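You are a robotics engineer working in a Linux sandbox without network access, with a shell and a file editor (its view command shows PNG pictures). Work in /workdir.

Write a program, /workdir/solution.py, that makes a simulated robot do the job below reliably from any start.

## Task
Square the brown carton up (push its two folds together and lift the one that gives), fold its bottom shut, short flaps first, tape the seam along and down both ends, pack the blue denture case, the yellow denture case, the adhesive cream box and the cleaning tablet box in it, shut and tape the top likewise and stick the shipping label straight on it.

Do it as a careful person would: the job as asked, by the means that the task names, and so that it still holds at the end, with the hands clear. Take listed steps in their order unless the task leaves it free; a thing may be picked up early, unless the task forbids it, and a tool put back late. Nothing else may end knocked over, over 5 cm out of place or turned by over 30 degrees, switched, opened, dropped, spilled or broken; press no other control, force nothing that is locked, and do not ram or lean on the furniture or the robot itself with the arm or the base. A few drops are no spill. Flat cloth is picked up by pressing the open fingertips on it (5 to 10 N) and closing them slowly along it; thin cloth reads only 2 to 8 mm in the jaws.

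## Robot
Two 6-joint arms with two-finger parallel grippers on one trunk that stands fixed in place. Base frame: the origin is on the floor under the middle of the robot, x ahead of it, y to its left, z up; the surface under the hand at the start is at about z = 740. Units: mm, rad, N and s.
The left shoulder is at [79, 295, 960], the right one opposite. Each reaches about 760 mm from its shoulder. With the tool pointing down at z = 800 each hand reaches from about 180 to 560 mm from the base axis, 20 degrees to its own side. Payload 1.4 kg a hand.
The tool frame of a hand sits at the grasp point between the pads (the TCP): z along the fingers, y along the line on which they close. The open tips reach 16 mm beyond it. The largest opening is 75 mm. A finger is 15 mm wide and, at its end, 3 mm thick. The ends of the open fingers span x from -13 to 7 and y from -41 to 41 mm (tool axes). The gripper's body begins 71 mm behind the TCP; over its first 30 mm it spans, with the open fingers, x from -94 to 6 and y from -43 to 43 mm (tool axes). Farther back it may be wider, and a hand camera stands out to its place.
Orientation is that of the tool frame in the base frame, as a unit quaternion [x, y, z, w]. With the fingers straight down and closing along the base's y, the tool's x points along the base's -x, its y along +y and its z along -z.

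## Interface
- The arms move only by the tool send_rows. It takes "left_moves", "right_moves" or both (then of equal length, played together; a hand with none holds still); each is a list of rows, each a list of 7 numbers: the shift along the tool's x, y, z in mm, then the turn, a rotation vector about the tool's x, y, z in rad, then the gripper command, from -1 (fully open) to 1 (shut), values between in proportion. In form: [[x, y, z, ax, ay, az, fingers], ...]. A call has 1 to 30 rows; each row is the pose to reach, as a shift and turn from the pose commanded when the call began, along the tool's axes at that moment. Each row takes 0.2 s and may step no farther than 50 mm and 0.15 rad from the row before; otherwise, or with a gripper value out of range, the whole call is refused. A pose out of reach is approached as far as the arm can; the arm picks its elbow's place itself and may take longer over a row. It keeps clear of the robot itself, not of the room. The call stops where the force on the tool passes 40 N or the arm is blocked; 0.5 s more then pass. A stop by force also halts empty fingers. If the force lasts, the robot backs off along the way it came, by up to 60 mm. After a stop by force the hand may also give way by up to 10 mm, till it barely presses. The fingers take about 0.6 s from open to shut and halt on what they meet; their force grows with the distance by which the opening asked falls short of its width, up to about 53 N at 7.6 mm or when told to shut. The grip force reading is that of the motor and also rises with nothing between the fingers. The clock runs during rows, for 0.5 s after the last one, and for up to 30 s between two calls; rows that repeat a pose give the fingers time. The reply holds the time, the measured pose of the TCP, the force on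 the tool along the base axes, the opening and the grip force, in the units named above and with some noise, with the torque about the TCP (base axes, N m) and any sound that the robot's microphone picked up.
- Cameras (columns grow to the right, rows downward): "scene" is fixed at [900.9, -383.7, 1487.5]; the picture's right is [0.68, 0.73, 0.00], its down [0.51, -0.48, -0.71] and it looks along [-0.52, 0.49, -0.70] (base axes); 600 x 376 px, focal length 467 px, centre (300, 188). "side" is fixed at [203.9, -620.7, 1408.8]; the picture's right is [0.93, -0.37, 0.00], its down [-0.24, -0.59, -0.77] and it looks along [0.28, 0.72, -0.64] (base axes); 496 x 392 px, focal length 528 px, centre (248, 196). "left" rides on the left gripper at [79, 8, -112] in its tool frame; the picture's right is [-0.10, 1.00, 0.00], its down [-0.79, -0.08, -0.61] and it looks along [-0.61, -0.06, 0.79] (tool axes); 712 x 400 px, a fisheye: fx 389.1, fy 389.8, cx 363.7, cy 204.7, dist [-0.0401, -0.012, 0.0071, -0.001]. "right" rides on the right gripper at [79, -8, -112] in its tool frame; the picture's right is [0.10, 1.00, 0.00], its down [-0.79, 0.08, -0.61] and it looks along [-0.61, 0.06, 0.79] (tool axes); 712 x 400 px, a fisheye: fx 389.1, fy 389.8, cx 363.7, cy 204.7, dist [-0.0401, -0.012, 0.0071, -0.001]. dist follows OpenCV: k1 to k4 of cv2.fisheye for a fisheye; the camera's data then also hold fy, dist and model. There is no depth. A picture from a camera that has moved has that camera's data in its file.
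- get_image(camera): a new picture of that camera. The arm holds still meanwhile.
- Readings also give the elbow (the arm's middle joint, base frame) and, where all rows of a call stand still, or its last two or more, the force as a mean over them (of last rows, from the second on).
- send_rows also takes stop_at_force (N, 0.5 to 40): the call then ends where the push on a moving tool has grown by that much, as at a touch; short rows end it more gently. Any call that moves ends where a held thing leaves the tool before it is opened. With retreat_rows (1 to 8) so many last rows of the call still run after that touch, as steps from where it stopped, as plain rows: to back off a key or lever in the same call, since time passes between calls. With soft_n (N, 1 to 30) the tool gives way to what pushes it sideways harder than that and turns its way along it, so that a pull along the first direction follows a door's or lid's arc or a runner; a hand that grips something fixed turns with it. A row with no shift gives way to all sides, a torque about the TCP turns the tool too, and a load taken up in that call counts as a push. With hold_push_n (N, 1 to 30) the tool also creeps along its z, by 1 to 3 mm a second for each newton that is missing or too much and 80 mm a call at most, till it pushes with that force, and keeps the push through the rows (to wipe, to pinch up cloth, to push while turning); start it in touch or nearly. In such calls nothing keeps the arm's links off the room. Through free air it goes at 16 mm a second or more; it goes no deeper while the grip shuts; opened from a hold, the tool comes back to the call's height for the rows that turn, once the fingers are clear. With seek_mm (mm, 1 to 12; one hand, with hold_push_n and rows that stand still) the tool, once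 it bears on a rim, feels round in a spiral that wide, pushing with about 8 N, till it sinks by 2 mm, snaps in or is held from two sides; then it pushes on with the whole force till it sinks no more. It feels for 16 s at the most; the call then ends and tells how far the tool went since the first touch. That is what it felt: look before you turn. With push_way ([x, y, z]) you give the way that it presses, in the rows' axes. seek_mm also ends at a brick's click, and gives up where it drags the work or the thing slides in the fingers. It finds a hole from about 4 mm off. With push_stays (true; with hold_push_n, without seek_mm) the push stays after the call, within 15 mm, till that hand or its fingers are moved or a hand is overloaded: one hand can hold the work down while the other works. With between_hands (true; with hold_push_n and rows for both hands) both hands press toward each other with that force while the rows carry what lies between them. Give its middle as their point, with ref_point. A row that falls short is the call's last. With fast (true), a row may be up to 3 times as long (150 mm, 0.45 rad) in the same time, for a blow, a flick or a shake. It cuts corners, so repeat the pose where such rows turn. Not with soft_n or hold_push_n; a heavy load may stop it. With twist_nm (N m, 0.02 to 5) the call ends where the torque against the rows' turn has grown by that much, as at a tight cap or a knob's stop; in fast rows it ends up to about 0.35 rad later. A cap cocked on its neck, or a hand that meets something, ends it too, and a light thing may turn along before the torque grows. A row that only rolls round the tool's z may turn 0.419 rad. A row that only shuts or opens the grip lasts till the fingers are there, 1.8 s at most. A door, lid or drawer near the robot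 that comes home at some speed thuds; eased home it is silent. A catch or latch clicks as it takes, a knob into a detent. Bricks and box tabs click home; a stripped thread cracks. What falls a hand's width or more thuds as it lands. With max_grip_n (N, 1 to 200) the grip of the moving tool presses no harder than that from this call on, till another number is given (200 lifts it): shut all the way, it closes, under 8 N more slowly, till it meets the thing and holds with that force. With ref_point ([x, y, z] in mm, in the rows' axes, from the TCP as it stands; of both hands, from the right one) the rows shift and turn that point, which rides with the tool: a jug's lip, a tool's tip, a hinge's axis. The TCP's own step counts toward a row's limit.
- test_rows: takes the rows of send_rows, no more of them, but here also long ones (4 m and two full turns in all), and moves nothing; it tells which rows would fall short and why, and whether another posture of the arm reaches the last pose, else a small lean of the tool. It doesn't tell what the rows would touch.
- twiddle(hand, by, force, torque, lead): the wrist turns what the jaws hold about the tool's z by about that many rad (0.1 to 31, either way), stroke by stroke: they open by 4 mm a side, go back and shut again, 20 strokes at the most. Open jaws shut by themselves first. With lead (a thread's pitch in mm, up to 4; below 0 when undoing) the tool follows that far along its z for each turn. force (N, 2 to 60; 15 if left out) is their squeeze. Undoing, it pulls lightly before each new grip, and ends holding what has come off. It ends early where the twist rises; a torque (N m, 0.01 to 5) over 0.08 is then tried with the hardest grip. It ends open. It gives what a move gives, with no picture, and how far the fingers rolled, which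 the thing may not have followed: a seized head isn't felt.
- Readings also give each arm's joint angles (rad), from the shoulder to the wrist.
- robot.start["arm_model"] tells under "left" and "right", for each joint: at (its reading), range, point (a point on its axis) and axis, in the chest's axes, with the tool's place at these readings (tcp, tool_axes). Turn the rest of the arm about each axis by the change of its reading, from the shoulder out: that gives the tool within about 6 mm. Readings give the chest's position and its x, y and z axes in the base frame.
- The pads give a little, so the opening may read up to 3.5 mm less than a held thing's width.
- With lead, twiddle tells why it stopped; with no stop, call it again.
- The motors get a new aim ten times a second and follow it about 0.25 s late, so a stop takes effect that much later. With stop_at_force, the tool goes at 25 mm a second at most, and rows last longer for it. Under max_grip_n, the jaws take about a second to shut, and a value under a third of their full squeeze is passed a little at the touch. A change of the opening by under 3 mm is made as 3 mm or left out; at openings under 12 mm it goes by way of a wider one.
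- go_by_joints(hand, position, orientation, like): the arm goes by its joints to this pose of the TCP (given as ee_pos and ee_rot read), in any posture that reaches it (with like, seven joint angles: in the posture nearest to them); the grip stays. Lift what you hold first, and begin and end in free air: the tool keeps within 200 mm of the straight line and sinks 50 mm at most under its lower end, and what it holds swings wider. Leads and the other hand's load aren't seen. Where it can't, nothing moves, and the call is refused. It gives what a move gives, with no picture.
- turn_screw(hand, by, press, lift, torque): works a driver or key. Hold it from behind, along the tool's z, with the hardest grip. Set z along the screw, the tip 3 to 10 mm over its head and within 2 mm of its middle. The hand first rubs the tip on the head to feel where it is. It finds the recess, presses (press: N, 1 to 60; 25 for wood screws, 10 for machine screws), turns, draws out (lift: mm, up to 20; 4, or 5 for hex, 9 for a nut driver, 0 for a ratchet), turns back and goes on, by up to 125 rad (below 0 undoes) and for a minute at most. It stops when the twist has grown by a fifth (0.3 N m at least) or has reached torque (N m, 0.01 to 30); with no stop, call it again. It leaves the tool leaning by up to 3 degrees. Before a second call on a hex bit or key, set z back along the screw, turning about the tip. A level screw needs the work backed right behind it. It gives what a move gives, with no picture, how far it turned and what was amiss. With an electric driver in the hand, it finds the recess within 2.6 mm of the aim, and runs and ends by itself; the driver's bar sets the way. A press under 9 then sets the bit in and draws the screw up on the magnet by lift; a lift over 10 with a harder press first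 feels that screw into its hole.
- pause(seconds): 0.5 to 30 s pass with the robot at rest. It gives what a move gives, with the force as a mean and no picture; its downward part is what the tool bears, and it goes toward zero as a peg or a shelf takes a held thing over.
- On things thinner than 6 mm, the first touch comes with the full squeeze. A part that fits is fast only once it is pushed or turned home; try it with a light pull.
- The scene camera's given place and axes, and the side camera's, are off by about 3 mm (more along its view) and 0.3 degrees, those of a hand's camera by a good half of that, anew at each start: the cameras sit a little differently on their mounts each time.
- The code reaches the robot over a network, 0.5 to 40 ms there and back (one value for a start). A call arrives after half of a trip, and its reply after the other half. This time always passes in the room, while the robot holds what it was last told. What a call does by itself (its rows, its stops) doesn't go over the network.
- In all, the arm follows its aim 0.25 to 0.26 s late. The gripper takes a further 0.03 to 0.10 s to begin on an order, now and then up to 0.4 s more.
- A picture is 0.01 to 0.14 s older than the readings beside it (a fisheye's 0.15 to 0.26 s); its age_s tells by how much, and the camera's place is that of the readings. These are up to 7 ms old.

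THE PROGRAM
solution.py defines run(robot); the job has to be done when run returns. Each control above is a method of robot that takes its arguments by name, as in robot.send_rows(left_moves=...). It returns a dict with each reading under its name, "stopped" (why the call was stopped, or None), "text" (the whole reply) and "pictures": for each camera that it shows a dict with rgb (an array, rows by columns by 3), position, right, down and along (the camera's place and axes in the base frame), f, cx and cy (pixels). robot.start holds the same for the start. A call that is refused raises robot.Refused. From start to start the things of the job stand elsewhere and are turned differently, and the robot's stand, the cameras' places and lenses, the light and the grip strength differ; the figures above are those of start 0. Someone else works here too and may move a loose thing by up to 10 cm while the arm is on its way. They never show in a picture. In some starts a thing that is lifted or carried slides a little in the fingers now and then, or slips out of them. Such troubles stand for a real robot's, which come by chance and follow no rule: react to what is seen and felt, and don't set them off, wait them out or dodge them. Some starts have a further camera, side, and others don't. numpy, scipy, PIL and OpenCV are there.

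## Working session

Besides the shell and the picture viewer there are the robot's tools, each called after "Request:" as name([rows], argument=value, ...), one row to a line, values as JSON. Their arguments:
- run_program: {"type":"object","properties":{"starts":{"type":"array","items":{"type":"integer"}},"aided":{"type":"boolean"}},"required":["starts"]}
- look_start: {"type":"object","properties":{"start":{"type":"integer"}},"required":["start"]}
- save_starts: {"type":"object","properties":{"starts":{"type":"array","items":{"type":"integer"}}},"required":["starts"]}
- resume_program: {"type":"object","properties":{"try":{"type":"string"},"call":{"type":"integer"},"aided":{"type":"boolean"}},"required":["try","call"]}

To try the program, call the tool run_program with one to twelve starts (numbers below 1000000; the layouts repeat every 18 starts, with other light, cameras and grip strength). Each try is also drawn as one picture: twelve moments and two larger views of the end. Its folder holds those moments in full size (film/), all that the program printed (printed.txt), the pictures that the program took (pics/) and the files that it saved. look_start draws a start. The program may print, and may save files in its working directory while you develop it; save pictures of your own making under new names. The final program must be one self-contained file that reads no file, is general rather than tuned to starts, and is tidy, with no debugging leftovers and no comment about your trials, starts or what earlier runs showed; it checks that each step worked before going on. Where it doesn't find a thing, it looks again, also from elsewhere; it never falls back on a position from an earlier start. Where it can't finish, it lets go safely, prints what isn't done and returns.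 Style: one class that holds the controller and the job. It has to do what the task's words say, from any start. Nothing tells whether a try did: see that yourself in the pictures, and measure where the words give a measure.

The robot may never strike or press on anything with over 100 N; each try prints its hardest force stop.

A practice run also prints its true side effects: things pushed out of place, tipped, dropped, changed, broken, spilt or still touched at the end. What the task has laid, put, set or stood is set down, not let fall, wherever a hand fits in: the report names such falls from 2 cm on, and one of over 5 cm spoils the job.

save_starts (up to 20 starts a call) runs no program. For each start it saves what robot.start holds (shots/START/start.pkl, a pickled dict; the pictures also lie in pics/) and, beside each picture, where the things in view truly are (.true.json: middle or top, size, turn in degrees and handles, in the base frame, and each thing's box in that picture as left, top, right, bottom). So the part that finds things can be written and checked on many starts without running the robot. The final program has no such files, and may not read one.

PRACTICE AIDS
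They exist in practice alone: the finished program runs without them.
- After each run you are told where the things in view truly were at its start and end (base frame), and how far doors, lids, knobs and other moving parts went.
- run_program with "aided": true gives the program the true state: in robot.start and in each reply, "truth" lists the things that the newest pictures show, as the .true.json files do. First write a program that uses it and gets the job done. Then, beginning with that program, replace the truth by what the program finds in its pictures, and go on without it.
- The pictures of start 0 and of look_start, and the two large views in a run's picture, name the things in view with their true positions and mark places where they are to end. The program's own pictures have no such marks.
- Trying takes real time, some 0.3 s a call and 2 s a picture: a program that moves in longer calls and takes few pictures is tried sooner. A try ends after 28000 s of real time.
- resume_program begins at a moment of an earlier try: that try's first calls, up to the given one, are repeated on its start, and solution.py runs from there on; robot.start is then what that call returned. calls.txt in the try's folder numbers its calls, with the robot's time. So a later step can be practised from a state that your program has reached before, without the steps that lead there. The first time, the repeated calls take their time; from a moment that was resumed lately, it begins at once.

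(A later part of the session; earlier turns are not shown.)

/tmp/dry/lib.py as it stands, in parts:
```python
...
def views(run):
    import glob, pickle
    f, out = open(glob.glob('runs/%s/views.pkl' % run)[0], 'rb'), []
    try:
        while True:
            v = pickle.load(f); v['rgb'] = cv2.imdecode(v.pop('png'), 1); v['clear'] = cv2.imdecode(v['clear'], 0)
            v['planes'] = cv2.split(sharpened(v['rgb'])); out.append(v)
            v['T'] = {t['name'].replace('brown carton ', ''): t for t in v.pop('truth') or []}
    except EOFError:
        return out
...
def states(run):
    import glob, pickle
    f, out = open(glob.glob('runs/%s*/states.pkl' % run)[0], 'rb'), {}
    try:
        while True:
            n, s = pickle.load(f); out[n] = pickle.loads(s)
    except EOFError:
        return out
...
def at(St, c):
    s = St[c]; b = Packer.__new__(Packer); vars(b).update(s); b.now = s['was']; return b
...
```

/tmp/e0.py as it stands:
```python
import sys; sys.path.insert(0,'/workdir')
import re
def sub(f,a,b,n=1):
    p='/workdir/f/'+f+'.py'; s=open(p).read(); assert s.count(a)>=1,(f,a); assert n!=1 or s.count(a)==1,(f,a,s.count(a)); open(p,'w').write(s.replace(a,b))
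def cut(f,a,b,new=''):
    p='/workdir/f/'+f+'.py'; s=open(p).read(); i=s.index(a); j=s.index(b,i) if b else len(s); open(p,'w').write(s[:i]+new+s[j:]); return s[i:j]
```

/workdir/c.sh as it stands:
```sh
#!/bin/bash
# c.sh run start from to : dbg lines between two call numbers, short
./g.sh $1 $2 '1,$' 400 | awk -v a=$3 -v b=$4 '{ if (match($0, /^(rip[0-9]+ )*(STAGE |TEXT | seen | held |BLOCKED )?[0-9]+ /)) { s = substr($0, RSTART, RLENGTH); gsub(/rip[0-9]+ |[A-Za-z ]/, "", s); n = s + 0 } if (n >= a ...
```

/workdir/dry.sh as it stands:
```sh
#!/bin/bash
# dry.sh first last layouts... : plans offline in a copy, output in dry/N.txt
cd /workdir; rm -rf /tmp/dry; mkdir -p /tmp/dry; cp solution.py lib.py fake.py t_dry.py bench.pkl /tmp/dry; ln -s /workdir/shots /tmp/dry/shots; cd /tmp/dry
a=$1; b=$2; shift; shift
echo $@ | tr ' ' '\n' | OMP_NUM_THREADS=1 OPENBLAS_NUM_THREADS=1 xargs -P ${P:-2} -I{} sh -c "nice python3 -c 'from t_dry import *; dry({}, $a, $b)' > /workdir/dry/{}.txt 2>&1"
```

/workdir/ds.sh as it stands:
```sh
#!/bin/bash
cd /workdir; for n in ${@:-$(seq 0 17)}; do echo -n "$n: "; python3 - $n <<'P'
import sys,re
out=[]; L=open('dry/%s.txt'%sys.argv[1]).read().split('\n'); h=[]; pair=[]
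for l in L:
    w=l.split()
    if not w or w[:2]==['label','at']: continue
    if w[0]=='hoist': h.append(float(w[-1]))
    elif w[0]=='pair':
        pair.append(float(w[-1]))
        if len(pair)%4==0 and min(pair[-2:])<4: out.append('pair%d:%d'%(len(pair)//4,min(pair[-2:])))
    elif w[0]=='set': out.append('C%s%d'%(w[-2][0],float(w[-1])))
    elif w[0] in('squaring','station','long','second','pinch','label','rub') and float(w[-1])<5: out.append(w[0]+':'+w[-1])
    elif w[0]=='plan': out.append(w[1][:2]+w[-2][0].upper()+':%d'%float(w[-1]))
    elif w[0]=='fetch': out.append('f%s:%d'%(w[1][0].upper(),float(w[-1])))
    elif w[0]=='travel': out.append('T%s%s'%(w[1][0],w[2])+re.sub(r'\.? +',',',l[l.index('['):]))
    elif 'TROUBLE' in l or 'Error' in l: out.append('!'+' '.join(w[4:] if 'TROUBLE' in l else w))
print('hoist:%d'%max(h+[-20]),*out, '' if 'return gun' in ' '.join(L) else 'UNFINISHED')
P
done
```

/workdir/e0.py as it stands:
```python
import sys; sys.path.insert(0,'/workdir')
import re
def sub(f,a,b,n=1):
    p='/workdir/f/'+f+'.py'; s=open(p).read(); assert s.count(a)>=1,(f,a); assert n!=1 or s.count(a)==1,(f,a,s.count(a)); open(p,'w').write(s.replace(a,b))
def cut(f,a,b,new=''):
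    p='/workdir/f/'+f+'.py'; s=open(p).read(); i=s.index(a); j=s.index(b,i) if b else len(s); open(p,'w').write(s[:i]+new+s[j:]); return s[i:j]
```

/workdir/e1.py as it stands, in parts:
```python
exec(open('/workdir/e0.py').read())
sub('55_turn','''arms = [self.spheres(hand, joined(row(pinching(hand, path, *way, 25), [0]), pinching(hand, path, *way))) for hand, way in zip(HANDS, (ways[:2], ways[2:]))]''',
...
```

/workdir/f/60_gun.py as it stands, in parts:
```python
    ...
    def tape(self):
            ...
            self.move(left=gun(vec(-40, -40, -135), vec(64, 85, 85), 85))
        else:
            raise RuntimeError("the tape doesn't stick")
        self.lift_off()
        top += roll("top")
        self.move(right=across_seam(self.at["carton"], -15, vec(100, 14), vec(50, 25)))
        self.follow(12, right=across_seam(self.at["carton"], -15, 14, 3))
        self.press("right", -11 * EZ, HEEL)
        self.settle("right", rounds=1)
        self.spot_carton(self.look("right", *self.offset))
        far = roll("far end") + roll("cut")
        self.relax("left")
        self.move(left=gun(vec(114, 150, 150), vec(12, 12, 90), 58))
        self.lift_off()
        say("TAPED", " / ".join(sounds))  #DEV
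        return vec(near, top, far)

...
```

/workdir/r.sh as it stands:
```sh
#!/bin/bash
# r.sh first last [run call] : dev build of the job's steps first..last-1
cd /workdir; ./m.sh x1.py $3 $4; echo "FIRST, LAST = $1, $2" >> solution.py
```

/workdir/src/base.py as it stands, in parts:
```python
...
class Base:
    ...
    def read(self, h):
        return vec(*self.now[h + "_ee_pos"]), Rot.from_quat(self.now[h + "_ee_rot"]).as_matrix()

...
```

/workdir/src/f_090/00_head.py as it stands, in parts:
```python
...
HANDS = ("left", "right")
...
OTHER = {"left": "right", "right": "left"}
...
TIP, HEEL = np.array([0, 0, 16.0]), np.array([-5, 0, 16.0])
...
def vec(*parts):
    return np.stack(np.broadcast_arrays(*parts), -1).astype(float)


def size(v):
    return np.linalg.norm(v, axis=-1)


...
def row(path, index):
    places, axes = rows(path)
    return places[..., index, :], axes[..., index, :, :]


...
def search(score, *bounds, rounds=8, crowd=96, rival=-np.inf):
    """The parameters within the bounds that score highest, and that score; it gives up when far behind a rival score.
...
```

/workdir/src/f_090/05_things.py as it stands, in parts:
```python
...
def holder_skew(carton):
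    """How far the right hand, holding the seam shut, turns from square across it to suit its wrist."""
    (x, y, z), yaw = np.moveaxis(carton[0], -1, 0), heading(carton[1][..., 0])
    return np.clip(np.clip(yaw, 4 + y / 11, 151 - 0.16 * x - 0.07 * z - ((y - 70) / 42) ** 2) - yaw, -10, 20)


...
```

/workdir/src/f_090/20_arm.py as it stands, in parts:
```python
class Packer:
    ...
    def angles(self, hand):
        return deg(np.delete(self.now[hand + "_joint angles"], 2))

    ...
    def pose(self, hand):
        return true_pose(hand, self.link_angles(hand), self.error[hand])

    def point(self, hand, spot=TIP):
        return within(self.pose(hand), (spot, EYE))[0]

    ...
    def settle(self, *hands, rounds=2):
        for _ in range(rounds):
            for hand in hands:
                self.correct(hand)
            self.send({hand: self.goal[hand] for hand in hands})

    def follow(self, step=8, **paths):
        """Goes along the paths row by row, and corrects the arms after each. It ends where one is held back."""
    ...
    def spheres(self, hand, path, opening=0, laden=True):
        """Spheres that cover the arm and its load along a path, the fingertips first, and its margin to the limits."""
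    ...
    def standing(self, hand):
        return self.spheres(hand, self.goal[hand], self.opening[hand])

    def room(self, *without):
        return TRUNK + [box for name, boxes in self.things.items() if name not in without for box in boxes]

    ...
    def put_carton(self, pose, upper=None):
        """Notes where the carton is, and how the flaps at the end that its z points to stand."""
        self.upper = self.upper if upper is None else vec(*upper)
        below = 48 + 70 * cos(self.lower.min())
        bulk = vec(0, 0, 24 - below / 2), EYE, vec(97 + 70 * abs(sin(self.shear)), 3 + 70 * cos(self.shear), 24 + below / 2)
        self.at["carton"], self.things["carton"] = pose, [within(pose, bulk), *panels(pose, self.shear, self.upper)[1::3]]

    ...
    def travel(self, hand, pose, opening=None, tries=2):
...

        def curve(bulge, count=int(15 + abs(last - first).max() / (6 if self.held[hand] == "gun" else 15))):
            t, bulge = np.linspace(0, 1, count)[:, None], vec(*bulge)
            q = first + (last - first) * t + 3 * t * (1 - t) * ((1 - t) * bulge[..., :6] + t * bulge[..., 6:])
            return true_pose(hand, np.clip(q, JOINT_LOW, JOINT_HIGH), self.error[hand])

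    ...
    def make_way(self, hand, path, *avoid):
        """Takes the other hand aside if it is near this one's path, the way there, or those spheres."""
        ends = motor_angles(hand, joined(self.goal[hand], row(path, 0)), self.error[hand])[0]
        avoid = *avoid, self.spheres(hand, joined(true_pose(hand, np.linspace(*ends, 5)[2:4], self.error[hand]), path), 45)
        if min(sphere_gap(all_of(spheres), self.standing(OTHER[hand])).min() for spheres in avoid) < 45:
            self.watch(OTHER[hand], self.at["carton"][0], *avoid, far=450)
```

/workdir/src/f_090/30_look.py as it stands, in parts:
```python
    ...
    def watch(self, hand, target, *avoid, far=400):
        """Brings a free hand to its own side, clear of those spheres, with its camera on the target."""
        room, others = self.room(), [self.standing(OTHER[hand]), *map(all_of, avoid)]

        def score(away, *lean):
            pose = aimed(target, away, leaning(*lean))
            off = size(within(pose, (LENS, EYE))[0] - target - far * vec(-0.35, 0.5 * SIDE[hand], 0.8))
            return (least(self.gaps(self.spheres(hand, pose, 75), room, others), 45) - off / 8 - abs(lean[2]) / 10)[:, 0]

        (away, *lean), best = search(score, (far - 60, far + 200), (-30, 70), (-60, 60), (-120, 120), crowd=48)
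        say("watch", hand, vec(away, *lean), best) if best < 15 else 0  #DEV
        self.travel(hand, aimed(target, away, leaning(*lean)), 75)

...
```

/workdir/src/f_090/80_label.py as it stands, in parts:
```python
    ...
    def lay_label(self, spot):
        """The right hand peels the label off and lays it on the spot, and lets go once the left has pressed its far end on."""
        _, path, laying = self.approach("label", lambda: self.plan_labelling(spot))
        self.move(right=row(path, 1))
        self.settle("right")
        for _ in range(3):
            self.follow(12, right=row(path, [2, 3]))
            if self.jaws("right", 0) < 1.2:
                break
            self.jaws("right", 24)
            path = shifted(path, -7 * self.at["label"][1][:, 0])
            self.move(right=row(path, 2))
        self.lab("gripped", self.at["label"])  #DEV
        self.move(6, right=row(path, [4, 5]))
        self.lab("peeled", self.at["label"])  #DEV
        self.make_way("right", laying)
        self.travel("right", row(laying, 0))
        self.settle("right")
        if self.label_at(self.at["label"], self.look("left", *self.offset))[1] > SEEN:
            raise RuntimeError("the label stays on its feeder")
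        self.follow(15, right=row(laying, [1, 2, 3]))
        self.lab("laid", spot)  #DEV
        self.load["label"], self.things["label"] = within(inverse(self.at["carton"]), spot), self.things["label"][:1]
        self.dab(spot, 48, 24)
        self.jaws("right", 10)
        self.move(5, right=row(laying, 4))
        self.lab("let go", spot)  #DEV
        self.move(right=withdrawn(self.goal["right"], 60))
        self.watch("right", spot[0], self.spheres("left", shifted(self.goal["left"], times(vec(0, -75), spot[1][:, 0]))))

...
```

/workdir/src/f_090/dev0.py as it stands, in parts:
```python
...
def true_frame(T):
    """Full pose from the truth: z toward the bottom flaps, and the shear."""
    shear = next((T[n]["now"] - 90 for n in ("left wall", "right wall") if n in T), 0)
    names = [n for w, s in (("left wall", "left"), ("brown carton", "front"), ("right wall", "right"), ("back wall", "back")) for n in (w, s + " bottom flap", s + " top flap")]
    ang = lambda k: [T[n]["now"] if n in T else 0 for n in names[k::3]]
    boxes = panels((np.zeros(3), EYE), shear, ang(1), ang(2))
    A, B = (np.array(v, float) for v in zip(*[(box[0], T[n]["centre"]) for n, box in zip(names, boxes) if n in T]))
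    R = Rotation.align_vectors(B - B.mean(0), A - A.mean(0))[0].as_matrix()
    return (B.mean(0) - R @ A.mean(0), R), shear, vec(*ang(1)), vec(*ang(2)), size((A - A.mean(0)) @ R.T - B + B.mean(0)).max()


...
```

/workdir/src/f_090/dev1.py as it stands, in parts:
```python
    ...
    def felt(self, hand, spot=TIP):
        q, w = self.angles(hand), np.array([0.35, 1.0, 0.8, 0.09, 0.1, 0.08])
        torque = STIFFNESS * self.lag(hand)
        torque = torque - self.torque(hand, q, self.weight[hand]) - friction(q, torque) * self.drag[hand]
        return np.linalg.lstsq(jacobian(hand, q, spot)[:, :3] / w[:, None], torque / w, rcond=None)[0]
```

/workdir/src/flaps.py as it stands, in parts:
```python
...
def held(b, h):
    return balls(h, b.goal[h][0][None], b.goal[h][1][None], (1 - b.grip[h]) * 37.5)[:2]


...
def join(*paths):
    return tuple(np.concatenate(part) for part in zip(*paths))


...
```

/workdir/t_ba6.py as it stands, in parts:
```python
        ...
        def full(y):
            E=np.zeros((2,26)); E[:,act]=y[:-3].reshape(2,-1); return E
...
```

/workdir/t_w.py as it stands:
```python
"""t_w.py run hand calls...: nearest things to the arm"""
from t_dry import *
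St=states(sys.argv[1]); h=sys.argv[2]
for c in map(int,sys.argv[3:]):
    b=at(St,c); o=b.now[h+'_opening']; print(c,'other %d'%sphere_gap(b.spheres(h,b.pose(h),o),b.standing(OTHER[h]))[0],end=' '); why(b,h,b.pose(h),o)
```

```bash
cd /workdir; python3 - <<'E'
import glob,re
for d in sorted(glob.glob('runs/08[6-9]_*/dbg.txt')+glob.glob('runs/090_*/dbg.txt')):
    L=open(d).read().split('\n'); out=''
    k=[i for i,l in enumerate(L) if l.startswith('squaring')]
    if not k: continue
    prev=''
    for l in L[k[0]:k[0]+25]:
        m=re.search(r' (\d+) (\d+) N gap ([\d.]+)',l)
        if m and float(m[3])<319.0: out=m[2]+'N'; break
        if m: prev=l
    m=re.search(r'\|l (\[.*?\]) e (\[.*?\]) \d+ F (\[.*?\])',prev)
    sh=[re.search(r'shear (\S+ \S+)',l)[1] for l in L[k[0]:k[0]+45] if 'seen' in l and 'carton' in l]
    print(d[5:-8].replace('_start',':'),out,*(re.sub(r'[\[\].]|(?<= ) +','',x) +';' for x in m.groups()[1:]) if m else '',sh[1:2],end=' | ')
E
echo; python3 t_w.py 090_start97 left 168 169 170 171 172 | cut -c1-180; python3 - <<'E'
from lib import *
St=states('090_start97')
for c in range(143,175):
    b=at(St,c); T={t['name'].replace('brown carton ',''):t for t in b.now.get('truth') or []}
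    if c in(143,150,160) or c>164: print(c,b.point('left').round(),b.point('right').round(),T.get('inside',{}).get('top'),T.get('left wall',{}).get('now'),T.get('back bottom flap',{}).get('now'),b.at['carton'][0].round())
E
```

```text
086:19 15N -1 -5 0;  0 -8 1; ['2.0 +0'] | 086:23 17N  2 -3 1;  0 -14 2; ['2.0 +0'] | 086:24 17N  3 -3 1;  0 -15 -1; ['2.0 +0'] | 086:26 17N -1 -3 1;  0 -15 -1; ['2.1 +0'] | 087:36 15N  3 -4 1;  -1 -10 0; ['2.0 +0'] | 087:37 15N  7 -7 2;  1 -13 -2; ['2.0 +0'] | 087:38 17N  6 -3 1;  -1 -14 1; ['2.0 +0'] | 087:39 15N -4 -4 1;  0 -15 0; ['2.0 +0'] | 087:40 17N -1 -5 -1;  0 -15 1; ['2.0 +1'] | 087:43 17N -6 -6 1;  0 -15 -1; ['2.0 -1'] | 087:45 15N  1 -3 1;  0 -11 -2; ['2.0 -1'] | 087:46 15N -5 -3 1;  1 -15 0; ['2.0 -1'] | 087:49 17N  6 -1 0;  -1 -14 0; ['2.0 +0'] | 087:53 15N -2 -4 0;  0 -15 0; ['2.0 +0'] | 088:48 17N -6 -6 1;  2 -14 0; ['-49.6 -1'] | 088:51 15N -15 -5 0;  2 -16 -3; ['2.0 +0'] | 088:56 17N  4 -3 1;  -1 -15 0; ['2.0 -1'] | 088:57 15N  2 -2 1;  0 -10 0; ['2.0 -1'] | 088:61 10N  4 -6 7;  0 -8 -2; ['-88.0 +0'] | 088:63 15N  3 -4 2;  0 -10 0; ['2.0 +0'] | 088:67 15N  1 -1 1;  0 -11 -1; ['2.0 +0'] | 088:71 17N -1 -6 2;  1 -14 -1; ['2.0 +0'] | 089:76 15N -2 -3 0;  0 -9 0; ['2.0 +0'] | 089:77 15N  0 -2 0;  0 -8 1; ['2.0 +0'] | 089:78 15N  3 -2 1;  -1 -13 -2; ['2.0 -1'] | 089:79 20N  2 -3 1;  -1 -15 0; ['2.1 +0'] | 089:80 15N 3 1 0;  0 -14 -2; ['2.0 +0'] | 089:83 15N -1 -3 -1;  0 -9 -2; ['2.0 +0'] | 089:84 15N -8 -1 2;  2 -14 -1; ['2.0 +0'] | 089:86 15N  1 -3 0;  0 -13 -1; ['2.0 +0'] | 089:88 17N -2 -1 0;  0 -14 -2; ['2.0 +0'] | 089:89 15N  1 5 -1;  0 -10 -3; ['-64.2 +1'] | 090:100 17N 3 1 1;  0 -14 -2; ['2.1 +0'] | 090:102 26N -8 1 0;  2 -22 -2; ['-18.0 +0'] | 090:103 17N 4 0 0;  -1 -13 -1; ['2.1 +0'] | 090:105 15N 2 1 1;  0 -15 -2; ['2.0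 +1'] | 090:107 15N 8 0 1;  0 -9 -2; ['2.0 +0'] | 090:120 15N -12 -2 0;  2 -10 -1; ['2.0 +0'] | 090:90 15N  2 -2 1;  0 -13 -1; ['2.0 +0'] | 090:91 15N  2 -3 1;  0 -9 -1; ['2.0 +0'] | 090:92 23N -22 -3 1;  3 -20 -5; ['1.7 +0'] | 090:93 15N 2 0 0;  0 -9 -1; ['-2.2 +2'] | 090:97 15N  2 -2 0;  0 -8 1; ['1.9 -1'] | 090:99 15N -5 -3 0;  0 -9 -1; ['2.0 +0'] | 
168 other 161 left margin 49.5 [ 44.  -9. 125. -27.  97. -63.]; trunk 55.6 box 2 row 0 sph 51; wall 72.3 box 0 row 0 sph 50; lever 88.7 box 0 row 0 sph 51; carton 204.5 box 2 row 0
169 other 187 left carton 9.9 box 2 row 0 sph 3; margin 10.6 [ 57.  17. 160. -77. 101. -66.]; trunk 43.3 box 0 row 0 sph 25; gun 110.5 box 2 row 0 sph 47; table 126.0 ;
170 other 175 left carton 8.6 box 2 row 0 sph 3; margin 11.2 [ 56.  19. 157. -77. 100. -66.]; trunk 45.2 box 0 row 0 sph 25; gun 106.0 box 2 row 0 sph 47; table 124.0 ;
171 other 162 left carton 10.5 box 2 row 0 sph 1; margin 12.4 [ 56.  22. 154. -76.  99. -66.]; trunk 47.2 box 2 row 0 sph 51; gun 99.4 box 2 row 0 sph 47; table 118.5 ;
172 other 153 left margin 14.4 [ 55.  25. 151. -74.  99. -66.]; carton 17.6 box 2 row 0 sph 5; trunk 45.2 box 2 row 0 sph 51; gun 89.8 box 2 row 0 sph 47; table 109.1 ;
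143 [373. 119. 994.] [ 389. -141. 1006.] [421.0, -18.0, 813.0] 91.9 0.0 [463.  -4. 814.]
150 [463. 301. 789.] [ 389. -141. 1006.] None 91.9 0.0 [464. -10. 813.]
160 [353. 313. 798.] [ 389. -141. 1006.] None 91.9 0.0 [464. -10. 813.]
165 [349. 313. 753.] [ 389. -141. 1006.] None 91.9 0.0 [464. -10. 813.]
166 [354. 312. 820.] [ 389. -141. 1006.] None 91.9 0.0 [464. -10. 813.]
167 [353. 312. 820.] [ 366. -174. 1045.] None 91.9 0.0 [464. -10. 813.]
168 [ 443.   10. 1149.] [ 366. -174. 1045.] None 91.9 0.0 [464. -10. 813.]
169 [345.  -3. 914.] [ 366. -174. 1045.] None 94.6 7.3 [464. -10. 813.]
170 [351. -15. 912.] [ 366. -174. 1045.] None 89.0 10.4 [464. -10. 813.]
171 [362. -25. 906.] [ 366. -174. 1045.] None 83.9 17.3 [464. -10. 813.]
172 [375. -31. 894.] [ 366. -174. 1045.] [432.0, -12.0, 814.0] 78.3 21.6 [464. -10. 813.]
173 [386. -41. 890.] [ 366. -174. 1045.] [441.0, -10.0, 814.0] 71.4 22.8 [464. -10. 813.]
174 [379. -18. 857.] [ 366. -174. 1045.] [463.0, 6.0, 813.0] 68.7 7.6 [464. -10. 813.]
```

```bash
cd /workdir; python3 - <<'E'
import glob,re,numpy as np
for d in sorted(glob.glob('runs/08[8-9]_*/dbg.txt')+glob.glob('runs/090_*/dbg.txt')):
    L=open(d).read().split('\n'); print(d[5:-8].replace('_start',':'),end=' ')
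    for i,l in enumerate(L):
        if l.startswith('STAGE') and l.endswith('hold'):
            fl=re.search(r'flaps \[(.*?)\] \[(.*?)\]',L[i-1]); f=np.array(fl[1].split(),float)-np.array(fl[2].split(),float) if fl else np.zeros(4)
            E=[np.array(re.search(r' e \[(.*?)\]',x)[1].split(),float) for x in L[i:i+9] if re.search(r'\d (down|hold) ',x) and '|r' in x]
            print('%d/%d:%s'%(f[1],f[3],','.join('%d'%e[2] for e in E[1:])),end=' ')
    print('|',end=' ')
E
echo; ./c.sh 090 100 300 325 150 | grep -E "down|hold"; python3 - <<'E'
from lib import *
St=states('090_start90')
for c in range(308,319):
    b=at(St,c); T={t['name'].replace('brown carton ',''):t for t in b.now.get('truth') or []}; C=b.at['carton']; f=lambda p:((p-C[0])@C[1]).round()
    print(c,f(b.point('right',HEEL)),f(vec(*T['inside']['top'])) if 'inside' in T else '',[T.get(n+' bottom flap',{}).get('now') for n in('front','back')],(b.felt('right')@C[1]).round(),holder_skew(C).round())
E
```

```text
088:48 50/34:6,14,4,4 47/33:2,15,6,4 90/86:0,2,6,4 | 088:51 48/33:1,14,6,6 84/86:2,-1,8,8 44/33:1,14,9,6 | 088:56 52/36:1,15,6,5 43/33:2,13,6,4 | 088:57 50/35:3,14,7,4 46/34:3,13,4,3 | 088:61 50/35:1,14,7,3 50/53: 0/0: 0/0: 0/0: | 088:63 51/14:0,14,4,5 49/34:2,13,6,4 | 088:67 51/34:2,14,6,4 87/87:-2,0,6,5 46/33:1,13,6,4 | 088:71 52/35:2,15,8,5 47/34:1,15,6,6 86/89:1,2,7,5 | 089:76 49/36:0,15,5,4 42/33:0,13,6,4 | 089:77 45/35:4,14,5,4 45/33:-1,14,6,4 | 089:78 43/36:-1,15,5,5 44/35:1,13,5,4 | 089:79 49/32:4,14,5,3 45/33:3,15,4,3 | 089:80 50/36:0,17,8,5 0/0:79,80,83 0/0:3,10,10,5 51/35:0,12,5,5 | 089:83 51/36:6,13,8,4 43/37:-2,15,4,4 | 089:84 | 089:86 49/33:-2,16,24,-15 45/34:0,14,7,6 | 089:88 48/35:2,15,6,5 48/36:-1,14,6,5 | 089:89 51/37:3,15,5,5 48/35:-1,13,6,5 | 090:100 52/37:2,15,6,5 46/34:0,13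,5,4 | 090:102 48/34:3,18,8,6 | 090:103 50/35:3,14,4,4 50/34:3,14,4,5 | 090:105 49/35:5,15,7,7 47/33:1,16,6,5 | 090:107 50/37:2,15,6,6 94/96:-1,2,7,7 49/34:0,14,6,6 | 090:120 44/33:3,18,6,5 84/85:-8,-2,-7,-18 | 090:90 50/32:2,16,24,-17 48/33:3,17,6,5 | 090:91 49/34:1,14,5,3 45/36:0,12,6,3 | 090:92 50/37:4,15,6,6 50/34:0,16,5,5 | 090:93 | 090:97 48/33:4,14,4,3 48/32:1,13,6,3 | 090:99 51/35:3,15,5,5 47/34:-1,15,6,4 | 
STAGE 305 499s hold
309 down bbf=36 Fbf=50 lbf=87 lw=88 rbf=87 [397 46 901] -166 |r [14 22 125] e [0 0 3] 0 F [0 0 0]
312 down bbf=48 Fbf=50 Ftf=1 lbf=87 rbf=87 [395 61 901] -164 |r [15 50 112] e [1 0 2] 1 F [-1 0 -1]
315 down bbf=52 Fbf=52 lbf=87 rbf=87 [397 54 901] -164 |r [16 45 99] e [2 5 15] 3 F [-1 -1 -5]
319 down bbf=86 [398 42 900] -164 t91 |r [13 26 55] e [-2 6 6] 2 F [-1 -3 -7]
321 hold bbf=86 [399 42 900] -164 t91 |r [13 22 51] e [-2 6 5] 2 F [0 -2 -11]
308 [ 15.  14. 125.] [ 2.  3. 42.] [51.1, 33.7] [ 0. -0.  0.] 0.0
309 [ 15.  20. 119.] [ 2.  3. 42.] [51.0, 37.9] [1. 0. 0.] 0.0
310 [ 16.  28. 113.] [ 1.  5. 42.] [51.0, 44.8] [ 0.  1. -1.] 0.0
311 [ 16.  38. 110.] [ 1. 12. 42.] [50.9, 46.7] [-1.  1. -1.] 0.0
312 [ 14.  48. 108.] [-1. 22. 42.] [50.9, 47.0] [-0.  1. -1.] 0.0
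313 [ 14.  46. 107.] [-1. 22. 42.] [50.5, 44.8] [ 0.  1. -2.] 0.0
314 [ 15.  45. 103.] [-1. 19. 42.] [50.4, 47.4] [-0. -0. -3.] 0.0
315 [15. 42. 96.] [-1. 16. 42.] [51.0, 49.7] [ 0. -1. -4.] 0.0
316 [14. 42. 95.] [-0. 14. 42.] [51.4, 50.1] [ 1. -1. -6.] 0.0
317 [12. 25. 56.]  [85.4, 82.0] [-1. -2. -7.] 0.0
318 [12. 26. 55.]  [86.5, 82.7] [-0. -1. -7.] 0.0
```

```bash
cd /workdir; python3 - <<'E'
exec(open('/workdir/e0.py').read())
sub('50_close','''        self.settle("right")
        self.put_carton(carton, np.full(4, 90))''','''        self.settle("right", rounds=1)
        self.follow(12, right=row(path, -1))
        self.put_carton(carton, np.full(4, 90))''')
sub('20_arm','''count=int(15 + abs(last - first).max() / (6 if self.held[hand] == "gun" else 15))''','''count=int(24 + abs(last - first).max() / 6)''')
E
grep -h "^TEXT" runs/090_start{90,92,105,107,103,99,100,97}/dbg.txt | grep -v -E "heard: (rip|snap)" | cut -c1-210; cat f/80_label.py; grep -A30 "STAGE.*label" runs/090_start103/dbg.txt | cut -c1-150 | head -30
```

```text
TEXT 628 stopped in row 8 (left hand): the held thing left the tool; the commanded pose is now the measured one
TEXT 690 stopped in row 8 (left hand): the held thing left the tool; the commanded pose is now the measured one
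TEXT 720 stopped in row 9 (left hand): the held thing left the tool; the commanded pose is now the measured one
TEXT 119 stopped in row 1 (left hand): the arm was blocked (hand on something outside); the commanded pose is now the measured one
TEXT 586 stopped in row 5 (left hand): the held thing left the tool; the commanded pose is now the measured one
TEXT 607 left hand out of reach, approached as far as the arm can: row 6 (row 6: the arm would meet the other arm; short by 12.0 mm and 0.0 rad)
TEXT 610 left hand out of reach, approached as far as the arm can: row 1 (row 1: the arm would meet the other arm; short by 9.0 mm and 0.0 rad)
TEXT 215 left hand out of reach, approached as far as the arm can: row 1 (row 1: the arm can't take that pose from this posture; short by 0.0 mm and 0.052 rad)
TEXT 734 stopped in row 6 (left hand): the held thing left the tool; the commanded pose is now the measured one
TEXT 773 left hand out of reach, approached as far as the arm can: row 2 (row 2: the arm would meet the other arm; short by 8.0 mm and 0.017 rad)

    # The label

    def plan_labelling(self, spot):
        """The right hand's ways to take the label by its free end and to lay it on the spot."""
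        label, room = self.at["label"], self.room("label", "carton")

        def taking(pitch, yaw, side):
            lifts = vec(80, 0, 0, 0, 25, 110) + sin(pitch) * vec(0, 0, 0, 21, 21, 0)
            return label_grip(shifted(label, times(lifts, EZ)), pitch + vec(15, 0, 0, 0, 15, 15), yaw, side, vec(30, 45, 0, -2, -5, -30))

        def laying(pitch, yaw, side):
            return label_grip(shifted(spot, times(vec(120, 70, 25, 8, 8), EZ)), pitch, yaw, side, vec(-70, -45, -8, 0, 50))

        def score(low, steep, *way):
            arm = self.spheres("right", taking(low, *way), 24)
            return least(self.gaps(arm, self.room("label")).min(-1), self.gaps(self.spheres("right", laying(steep, *way)), room).min(-1), 20) \
                - (low / 5 + abs(steep - 35) / 5 + abs(way[0]) / 6)[:, 0]

        (low, steep, *way), best = search(score, (0, 45), (30, 50), (-50, 50), (-1, 1))
        say("label", vec(low, steep, *way), best)  #DEV
        return "right", 24, taking(low, *way), laying(steep, *way)

    def label_at(self, pose, views):
        """How far from that pose the label is shifted and turned, and how well it shows there."""
        found = self.fit("label", lambda *off: shape("label", within(pose, level(*off, 0))), (0, 0, 0), (20, 20, 12), views, [])  #DEV
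        say("   label at", found[0], "q%d" % (100 * found[1]))  #DEV
        return self.fit("label", lambda *off: shape("label", within(pose, level(*off, 0))), (0, 0, 0), (20, 20, 12), views, [])

    def lay_label(self, spot):
        """The right hand peels the label off and lays it on the spot, and lets go once the left has pressed its far end on."""
        _, path, laying = self.approach("label", lambda: self.plan_labelling(spot))
        self.move(right=row(path, 1))
        self.settle("right")
        for _ in range(3):
            self.follow(12, right=row(path, [2, 3]))
            if self.jaws("right", 0) < 1.2:
                break
            self.jaws("right", 24)
            path = shifted(path, -7 * self.at["label"][1][:, 0])
            self.move(right=row(path, 2))
        self.lab("gripped", self.at["label"])  #DEV
        self.move(6, right=row(path, [4, 5]))
        self.lab("peeled", self.at["label"])  #DEV
        self.make_way("right", laying)
        self.travel("right", row(laying, 0))
        self.settle("right")
        if self.label_at(self.at["label"], self.look("left", *self.offset))[1] > SEEN:
            raise RuntimeError("the label stays on its feeder")
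        self.follow(15, right=row(laying, [1, 2, 3]))
        self.lab("laid", spot)  #DEV
        self.load["label"], self.things["label"] = within(inverse(self.at["carton"]), spot), self.things["label"][:1]
        self.dab(spot, 48, 24)
        self.jaws("right", 10)
        self.move(5, right=row(laying, 4))
        self.lab("let go", spot)  #DEV
        self.move(right=withdrawn(self.goal["right"], 60))
        self.watch("right", spot[0], self.spheres("left", shifted(self.goal["left"], times(vec(0, -75), spot[1][:, 0]))))

    def dab(self, spot, *places):
        """The left fingertips press the label on, to both sides of those places along it."""
        room, still = self.room("carton"), [self.standing("right")]
        points = vec(np.repeat(places, 2), np.resize((19, -19, -19, 19), 2 * len(places)), 0)

        def touching(*lean):
            return within(spot, tool_at(points, leaning(*lean)))

        def score(*lean):
            return least(self.gaps(self.spheres("left", touching(*lean)), room, still).min(-1), 25) - np.hypot(*lean[:2])[:, 0] / 3

        lean, best = search(score, (-22, 22), (-28, 28), (-180, 180), crowd=32)
        say("rub", lean, best)  #DEV
        path = touching(*lean)
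        self.travel("left", shifted(row(path, 0), 25 * EZ), 0)
        for k in range(len(points)):
            self.follow(25, left=shifted(row(path, k), 15 * EZ))
            self.move(5, left=shifted(row(path, k), -EZ))
            self.press("left", -6 * EZ)
            self.settle("left", rounds=1)
            self.show("dab", "l", spot)  #DEV
            self.relax("left")
            self.move(left=shifted(row(path, k), 15 * EZ))

    def stick_label(self):
        self.stage("label")  #DEV
        spot = within(self.at["carton"], (vec(0, 0, 50), EYE))
        if "label" in self.load:
            self.dab(spot, 48, 24)
        else:
            self.lay_label(spot)
        self.dab(spot, 0, -26, -49)
        views = self.seek("carton")
        (*_, askew), quality = self.label_at(within(self.at["carton"], self.load["label"]), views)
        self.lab("done", spot)  #DEV
        if quality < GLIMPSED or abs(askew) > 6:
            raise RuntimeError("the label isn't straight on the carton")
STAGE 1054 1568s label
label [25.1 35.  13.5  0.2] 12.7
  seen 1057 label q90 [ 3.6 -2.8  0.5]
   label [-2.3  2.3  8. ] -0.5 {'size': [76.0, 114.0, 0.0], 'tilt': 0, 'foot_top_z': [815.0, 832.0]}
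1068 gripped btf=90 Ftf=90 ltf=90 lw=89 rtf=90 [-210.   77.  -25.] t90 |r [-38.   0.  10.] e [1. 0. 2.] 0 F [-1.  0.  0.]
   label [10.1  2.6 76. ] -0.5 {'size': [76.0, 114.0, 0.0], 'tilt': 51, 'foot_top_z': [849.0, 934.0]}
1071 peeled btf=90 Ftf=90 ltf=90 lw=89 rtf=90 [-210.   77.  -25.] t90 |r [-11.   1. 109.] e [ 0.  1. -1.] 0 F [0. 0. 0.]
   label at [ 6.4 22.6 14.9] q5
   label [-2.2  1.6 10. ] 0.1 {'size': [76.0, 114.0, 0.0], 'tilt': 2, 'foot_top_z': [840.0, 862.0]}
1090 laid btf=90 Ftf=90 ltf=90 lw=89 rtf=90 [ -2. -72. -51.] t90 |r [-39.   0.  12.] e [2. 0. 4.] 1 F [-1. -1.  0.]
rub [  4.6  -4.5 -12.3] 22.9
1094 dab btf=90 Ftf=90 ltf=90 lw=89 rtf=90 [ -3. -72. -51.] t90 |l [48. 20.  1.] e [0. 1. 2.] 0 F [ 0.  0. -6.]
1099 dab btf=90 Ftf=90 ltf=90 lw=89 rtf=90 [ -2. -72. -51.] t90 |l [ 47. -19.   1.] e [-1.  0.  2.] 0 F [ 0.  0. -5.]
1103 dab btf=90 Ftf=90 ltf=90 lw=89 rtf=90 [ -2. -72. -51.] t90 |l [ 23. -18.   2.] e [-1.  1.  3.] 0 F [ 0.  0. -5.]
1108 dab btf=90 Ftf=90 ltf=90 lw=89 rtf=90 [ -3. -72. -51.] t90 |l [25. 19.  1.] e [1. 0. 2.] 0 F [ 0.  0. -5.]
   label [-29.8  -0.2  -1. ] 0.1 {'size': [76.0, 114.0, 0.0], 'tilt': 0, 'foot_top_z': [840.0, 840.0]}
1113 let go btf=90 Ftf=90 ltf=89 lw=89 rtf=89 [-18. -74. -51.] t90 |r [-90.   0.   9.] e [1. 0. 1.] 0 F [-1. -1.  0.]
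rub [ 0.   0.  24.2] 25.0
1119 dab btf=90 Ftf=90 ltf=89 lw=89 rtf=89 [-18. -74. -51.] t90 |l [ 0. 19.  1.] e [0. 0. 2.] 0 F [ 0.  0. -7.]
1124 dab btf=90 Ftf=90 ltf=89 lw=89 rtf=89 [-18. -74. -51.] t90 |l [  0. -18.   0.] e [0. 1. 1.] 1 F [ 0.  0. -6.]
1129 dab btf=90 Ftf=90 ltf=89 lw=89 rtf=89 [-18. -74. -51.] t90 |l [-29. -19.   0.] e [-3.  0.  1.] 0 F [ 1.  0. -4.]
1134 dab btf=90 Ftf=90 ltf=89 lw=89 rtf=89 [-18. -74. -51.] t90 |l [-24.  20.   1.] e [2. 1. 2.] 0 F [ 0.  0. -6.]
1138 dab btf=90 Ftf=90 ltf=89 lw=89 rtf=89 [-18. -74. -51.] t90 |l [-50.  18.   0.] e [-1. -1.  1.] 0 F [ 0.  0. -5.]
1143 dab btf=90 Ftf=90 ltf=89 lw=89 rtf=89 [-18. -74. -51.] t90 |l [-50. -20.   1.] e [-1. -1.  2.] 0 F [ 0.  0. -5.]
  seen 1151 carton q86 [410.  45. 789.] 22 err [ 0. -1.  2.] [ 0. -0. -0.] shear 0.5 +1 flaps [90. 90. 90. 90.] [ 0. -1.  0. -2.]
   label at [-8.8  0.9 -0.2] q89
   label [-29.8  -0.2  -1. ] 0.1 {'size': [76.0, 114.0, 0.0], 'tilt': 0, 'foot_top_z': [840.0, 840.0]}
1153 done btf=90 Ftf=90 ltf=89 lw=89 rtf=89 [-18. -74. -51.] t90 |r [-116.  -92.  154.] e [-1.  0.  1.] 1 F [0. 0. 0.]
STAGE 1153 1664s return gun
  seen 1156 gun q42 [-362.1  395.9   22.5]
```

```bash
cd /workdir; python3 t_w.py 090_start105 left 607 610 | cut -c1-150;  python3 t_w.py 090_start107 left 773 215| cut -c1-150; ./c.sh 090 105 598 630 130 | head -24; ./c.sh 090 107 765 780 130; cat runs/090_start90/printed.txt | tail -3; ls runs/090_start90; python3 - <<'E'
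from t_dry import *
for r,c in (('090_start105',607),('090_start107',773)):
    b=at(states(r),c); A,B=(b.spheres(h,b.pose(h),b.now[h+'_opening']) for h in HANDS)
    D=size(A[0][0][:,None]-B[0][0])-A[1][:,None]-B[1]
    for k in np.argsort(D.ravel())[:3]: i,j=np.unravel_index(k,D.shape); print(i-len(A[1]),j-len(B[1]),D[i,j].round(),end='; ')
    print(b.angles('left').round(),b.angles('right').round())
E
```

```text
607 other 39 left trunk 23.3 box 0 row 0 sph 23; margin 23.9 [68. 53. 63. 28. 84. -1.]; carton 42.9 box 3 row 0 sph 47; table 44.3 ; adhesive 62.9 box
610 other 32 left trunk 17.5 box 0 row 0 sph 23; margin 22.5 [69. 54. 62. 28. 84. -1.]; carton 52.7 box 3 row 0 sph 47; table 68.4 ; adhesive 80.2 box
773 other 29 left margin 15.9 [ 67.  60.  54.  24. 127.  33.]; carton 18.7 box 4 row 0 sph 22; trunk 26.4 box 0 row 0 sph 47; adhesive 90.8 box 0 row 
215 other 103 left carton 2.9 box 2 row 0 sph 8; margin 10.7 [  57.   19.   97.   34.  119. -107.]; trunk 47.9 box 2 row 0 sph 51; lever 132.0 box 0 r
598 at blue denture case Ftf=-15 [337 43 748] 38 |l [26 2 0] e [0 2 -4] 0 F [0 1 2]
width 59.1
604 down btf=-14 [337 43 748] 38 |l [-216 -175 -22] e [-1 -2 3] 0 F [0 0 1]
 item [-1.1 -0.7 2.3] 4
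TEXT 607 left hand out of reach approached as far as the arm can: row 6 (row 6: the arm would meet the other arm; short by 12 mm a
TEXT 610 left hand out of reach approached as far as the arm can: row 1 (row 1: the arm would meet the other arm; short by 9 mm an
 seen 618 carton q94 [337 43 791] 38 err [2 4 0] [0 0 0] shear 0.2 +0 flaps [0 -16 1 -15] [1 0 0 -2]
 in [112 -56 71.2] q-1
 seen 625 blue d q97 [3.2 1.2 1.5]
 inside [-39 -32 -26] [0]
STAGE 625 959s cleaning tablet box
plan cleaning tablet box right 12.0
 seen 629 cleani q96 [2.6 2.8 0.9]
768 down btf=-14 [402 -21 748] 26 |l [-103 -181 -24] e [0 1 2] 0 F [0 0 1]
 item [-7.8 9.1 2.4] 2
TEXT 773 left hand out of reach approached as far as the arm can: row 2 (row 2: the arm would meet the other arm; short by 8 mm an
travel left -12 [15 12 46]
calls.txt
dbg.txt
film
film.png
pics
printed.txt
solution.py
states.pkl
views.pkl
-4 -41 41.0; -4 -45 41.0; -4 -49 43.0; [68. 53. 63. 28. 84. -1.] [ 21. -47. 127.  73.  58.  52.]
-4 -55 29.0; -4 -57 30.0; -5 -57 31.0; [ 66.  59.  54.  24. 126.  33.] [-12. -43. 126.  75.  40.  79.]
```

```bash
cd /workdir; python3 - <<'E'
exec(open('/workdir/e0.py').read())
sub('30_look','''        room, others = self.room(), [self.standing(OTHER[hand]), *map(all_of, avoid)]''','''        room, others = self.room(), [(centres, radii + 15) for centres, radii in map(all_of, (self.standing(OTHER[hand]), *avoid))]''')
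sub('20_arm','''for spheres in avoid) < 45:''','''for spheres in avoid) < 58:''')
E
./r.sh 0 11; time ./dry.sh 1 11 12 17; ./ds.sh 12 17
```

```text
12: hoist:-3 squaring:-24.0 Cl0 pinch:-5.7 Tr-5[46,-4,-4.] Tl-2[42,-9,-9.] clL:12 yeL:11 blL:11 adR:10 Cl25 Tl0[13,-7,-7.] 
17: hoist:11 Cr23 clR:11 yeL:-11 Cl25 yeR:10 blL:-20 Cl25 blL:-20 fR:4 blR:11 adR:10 Cl25 
real	4m4.932s
user	6m49.766s
sys	0m41.448s
```

```bash
cd /workdir; cp -r f src/f_091
```

```text
(no output)
```

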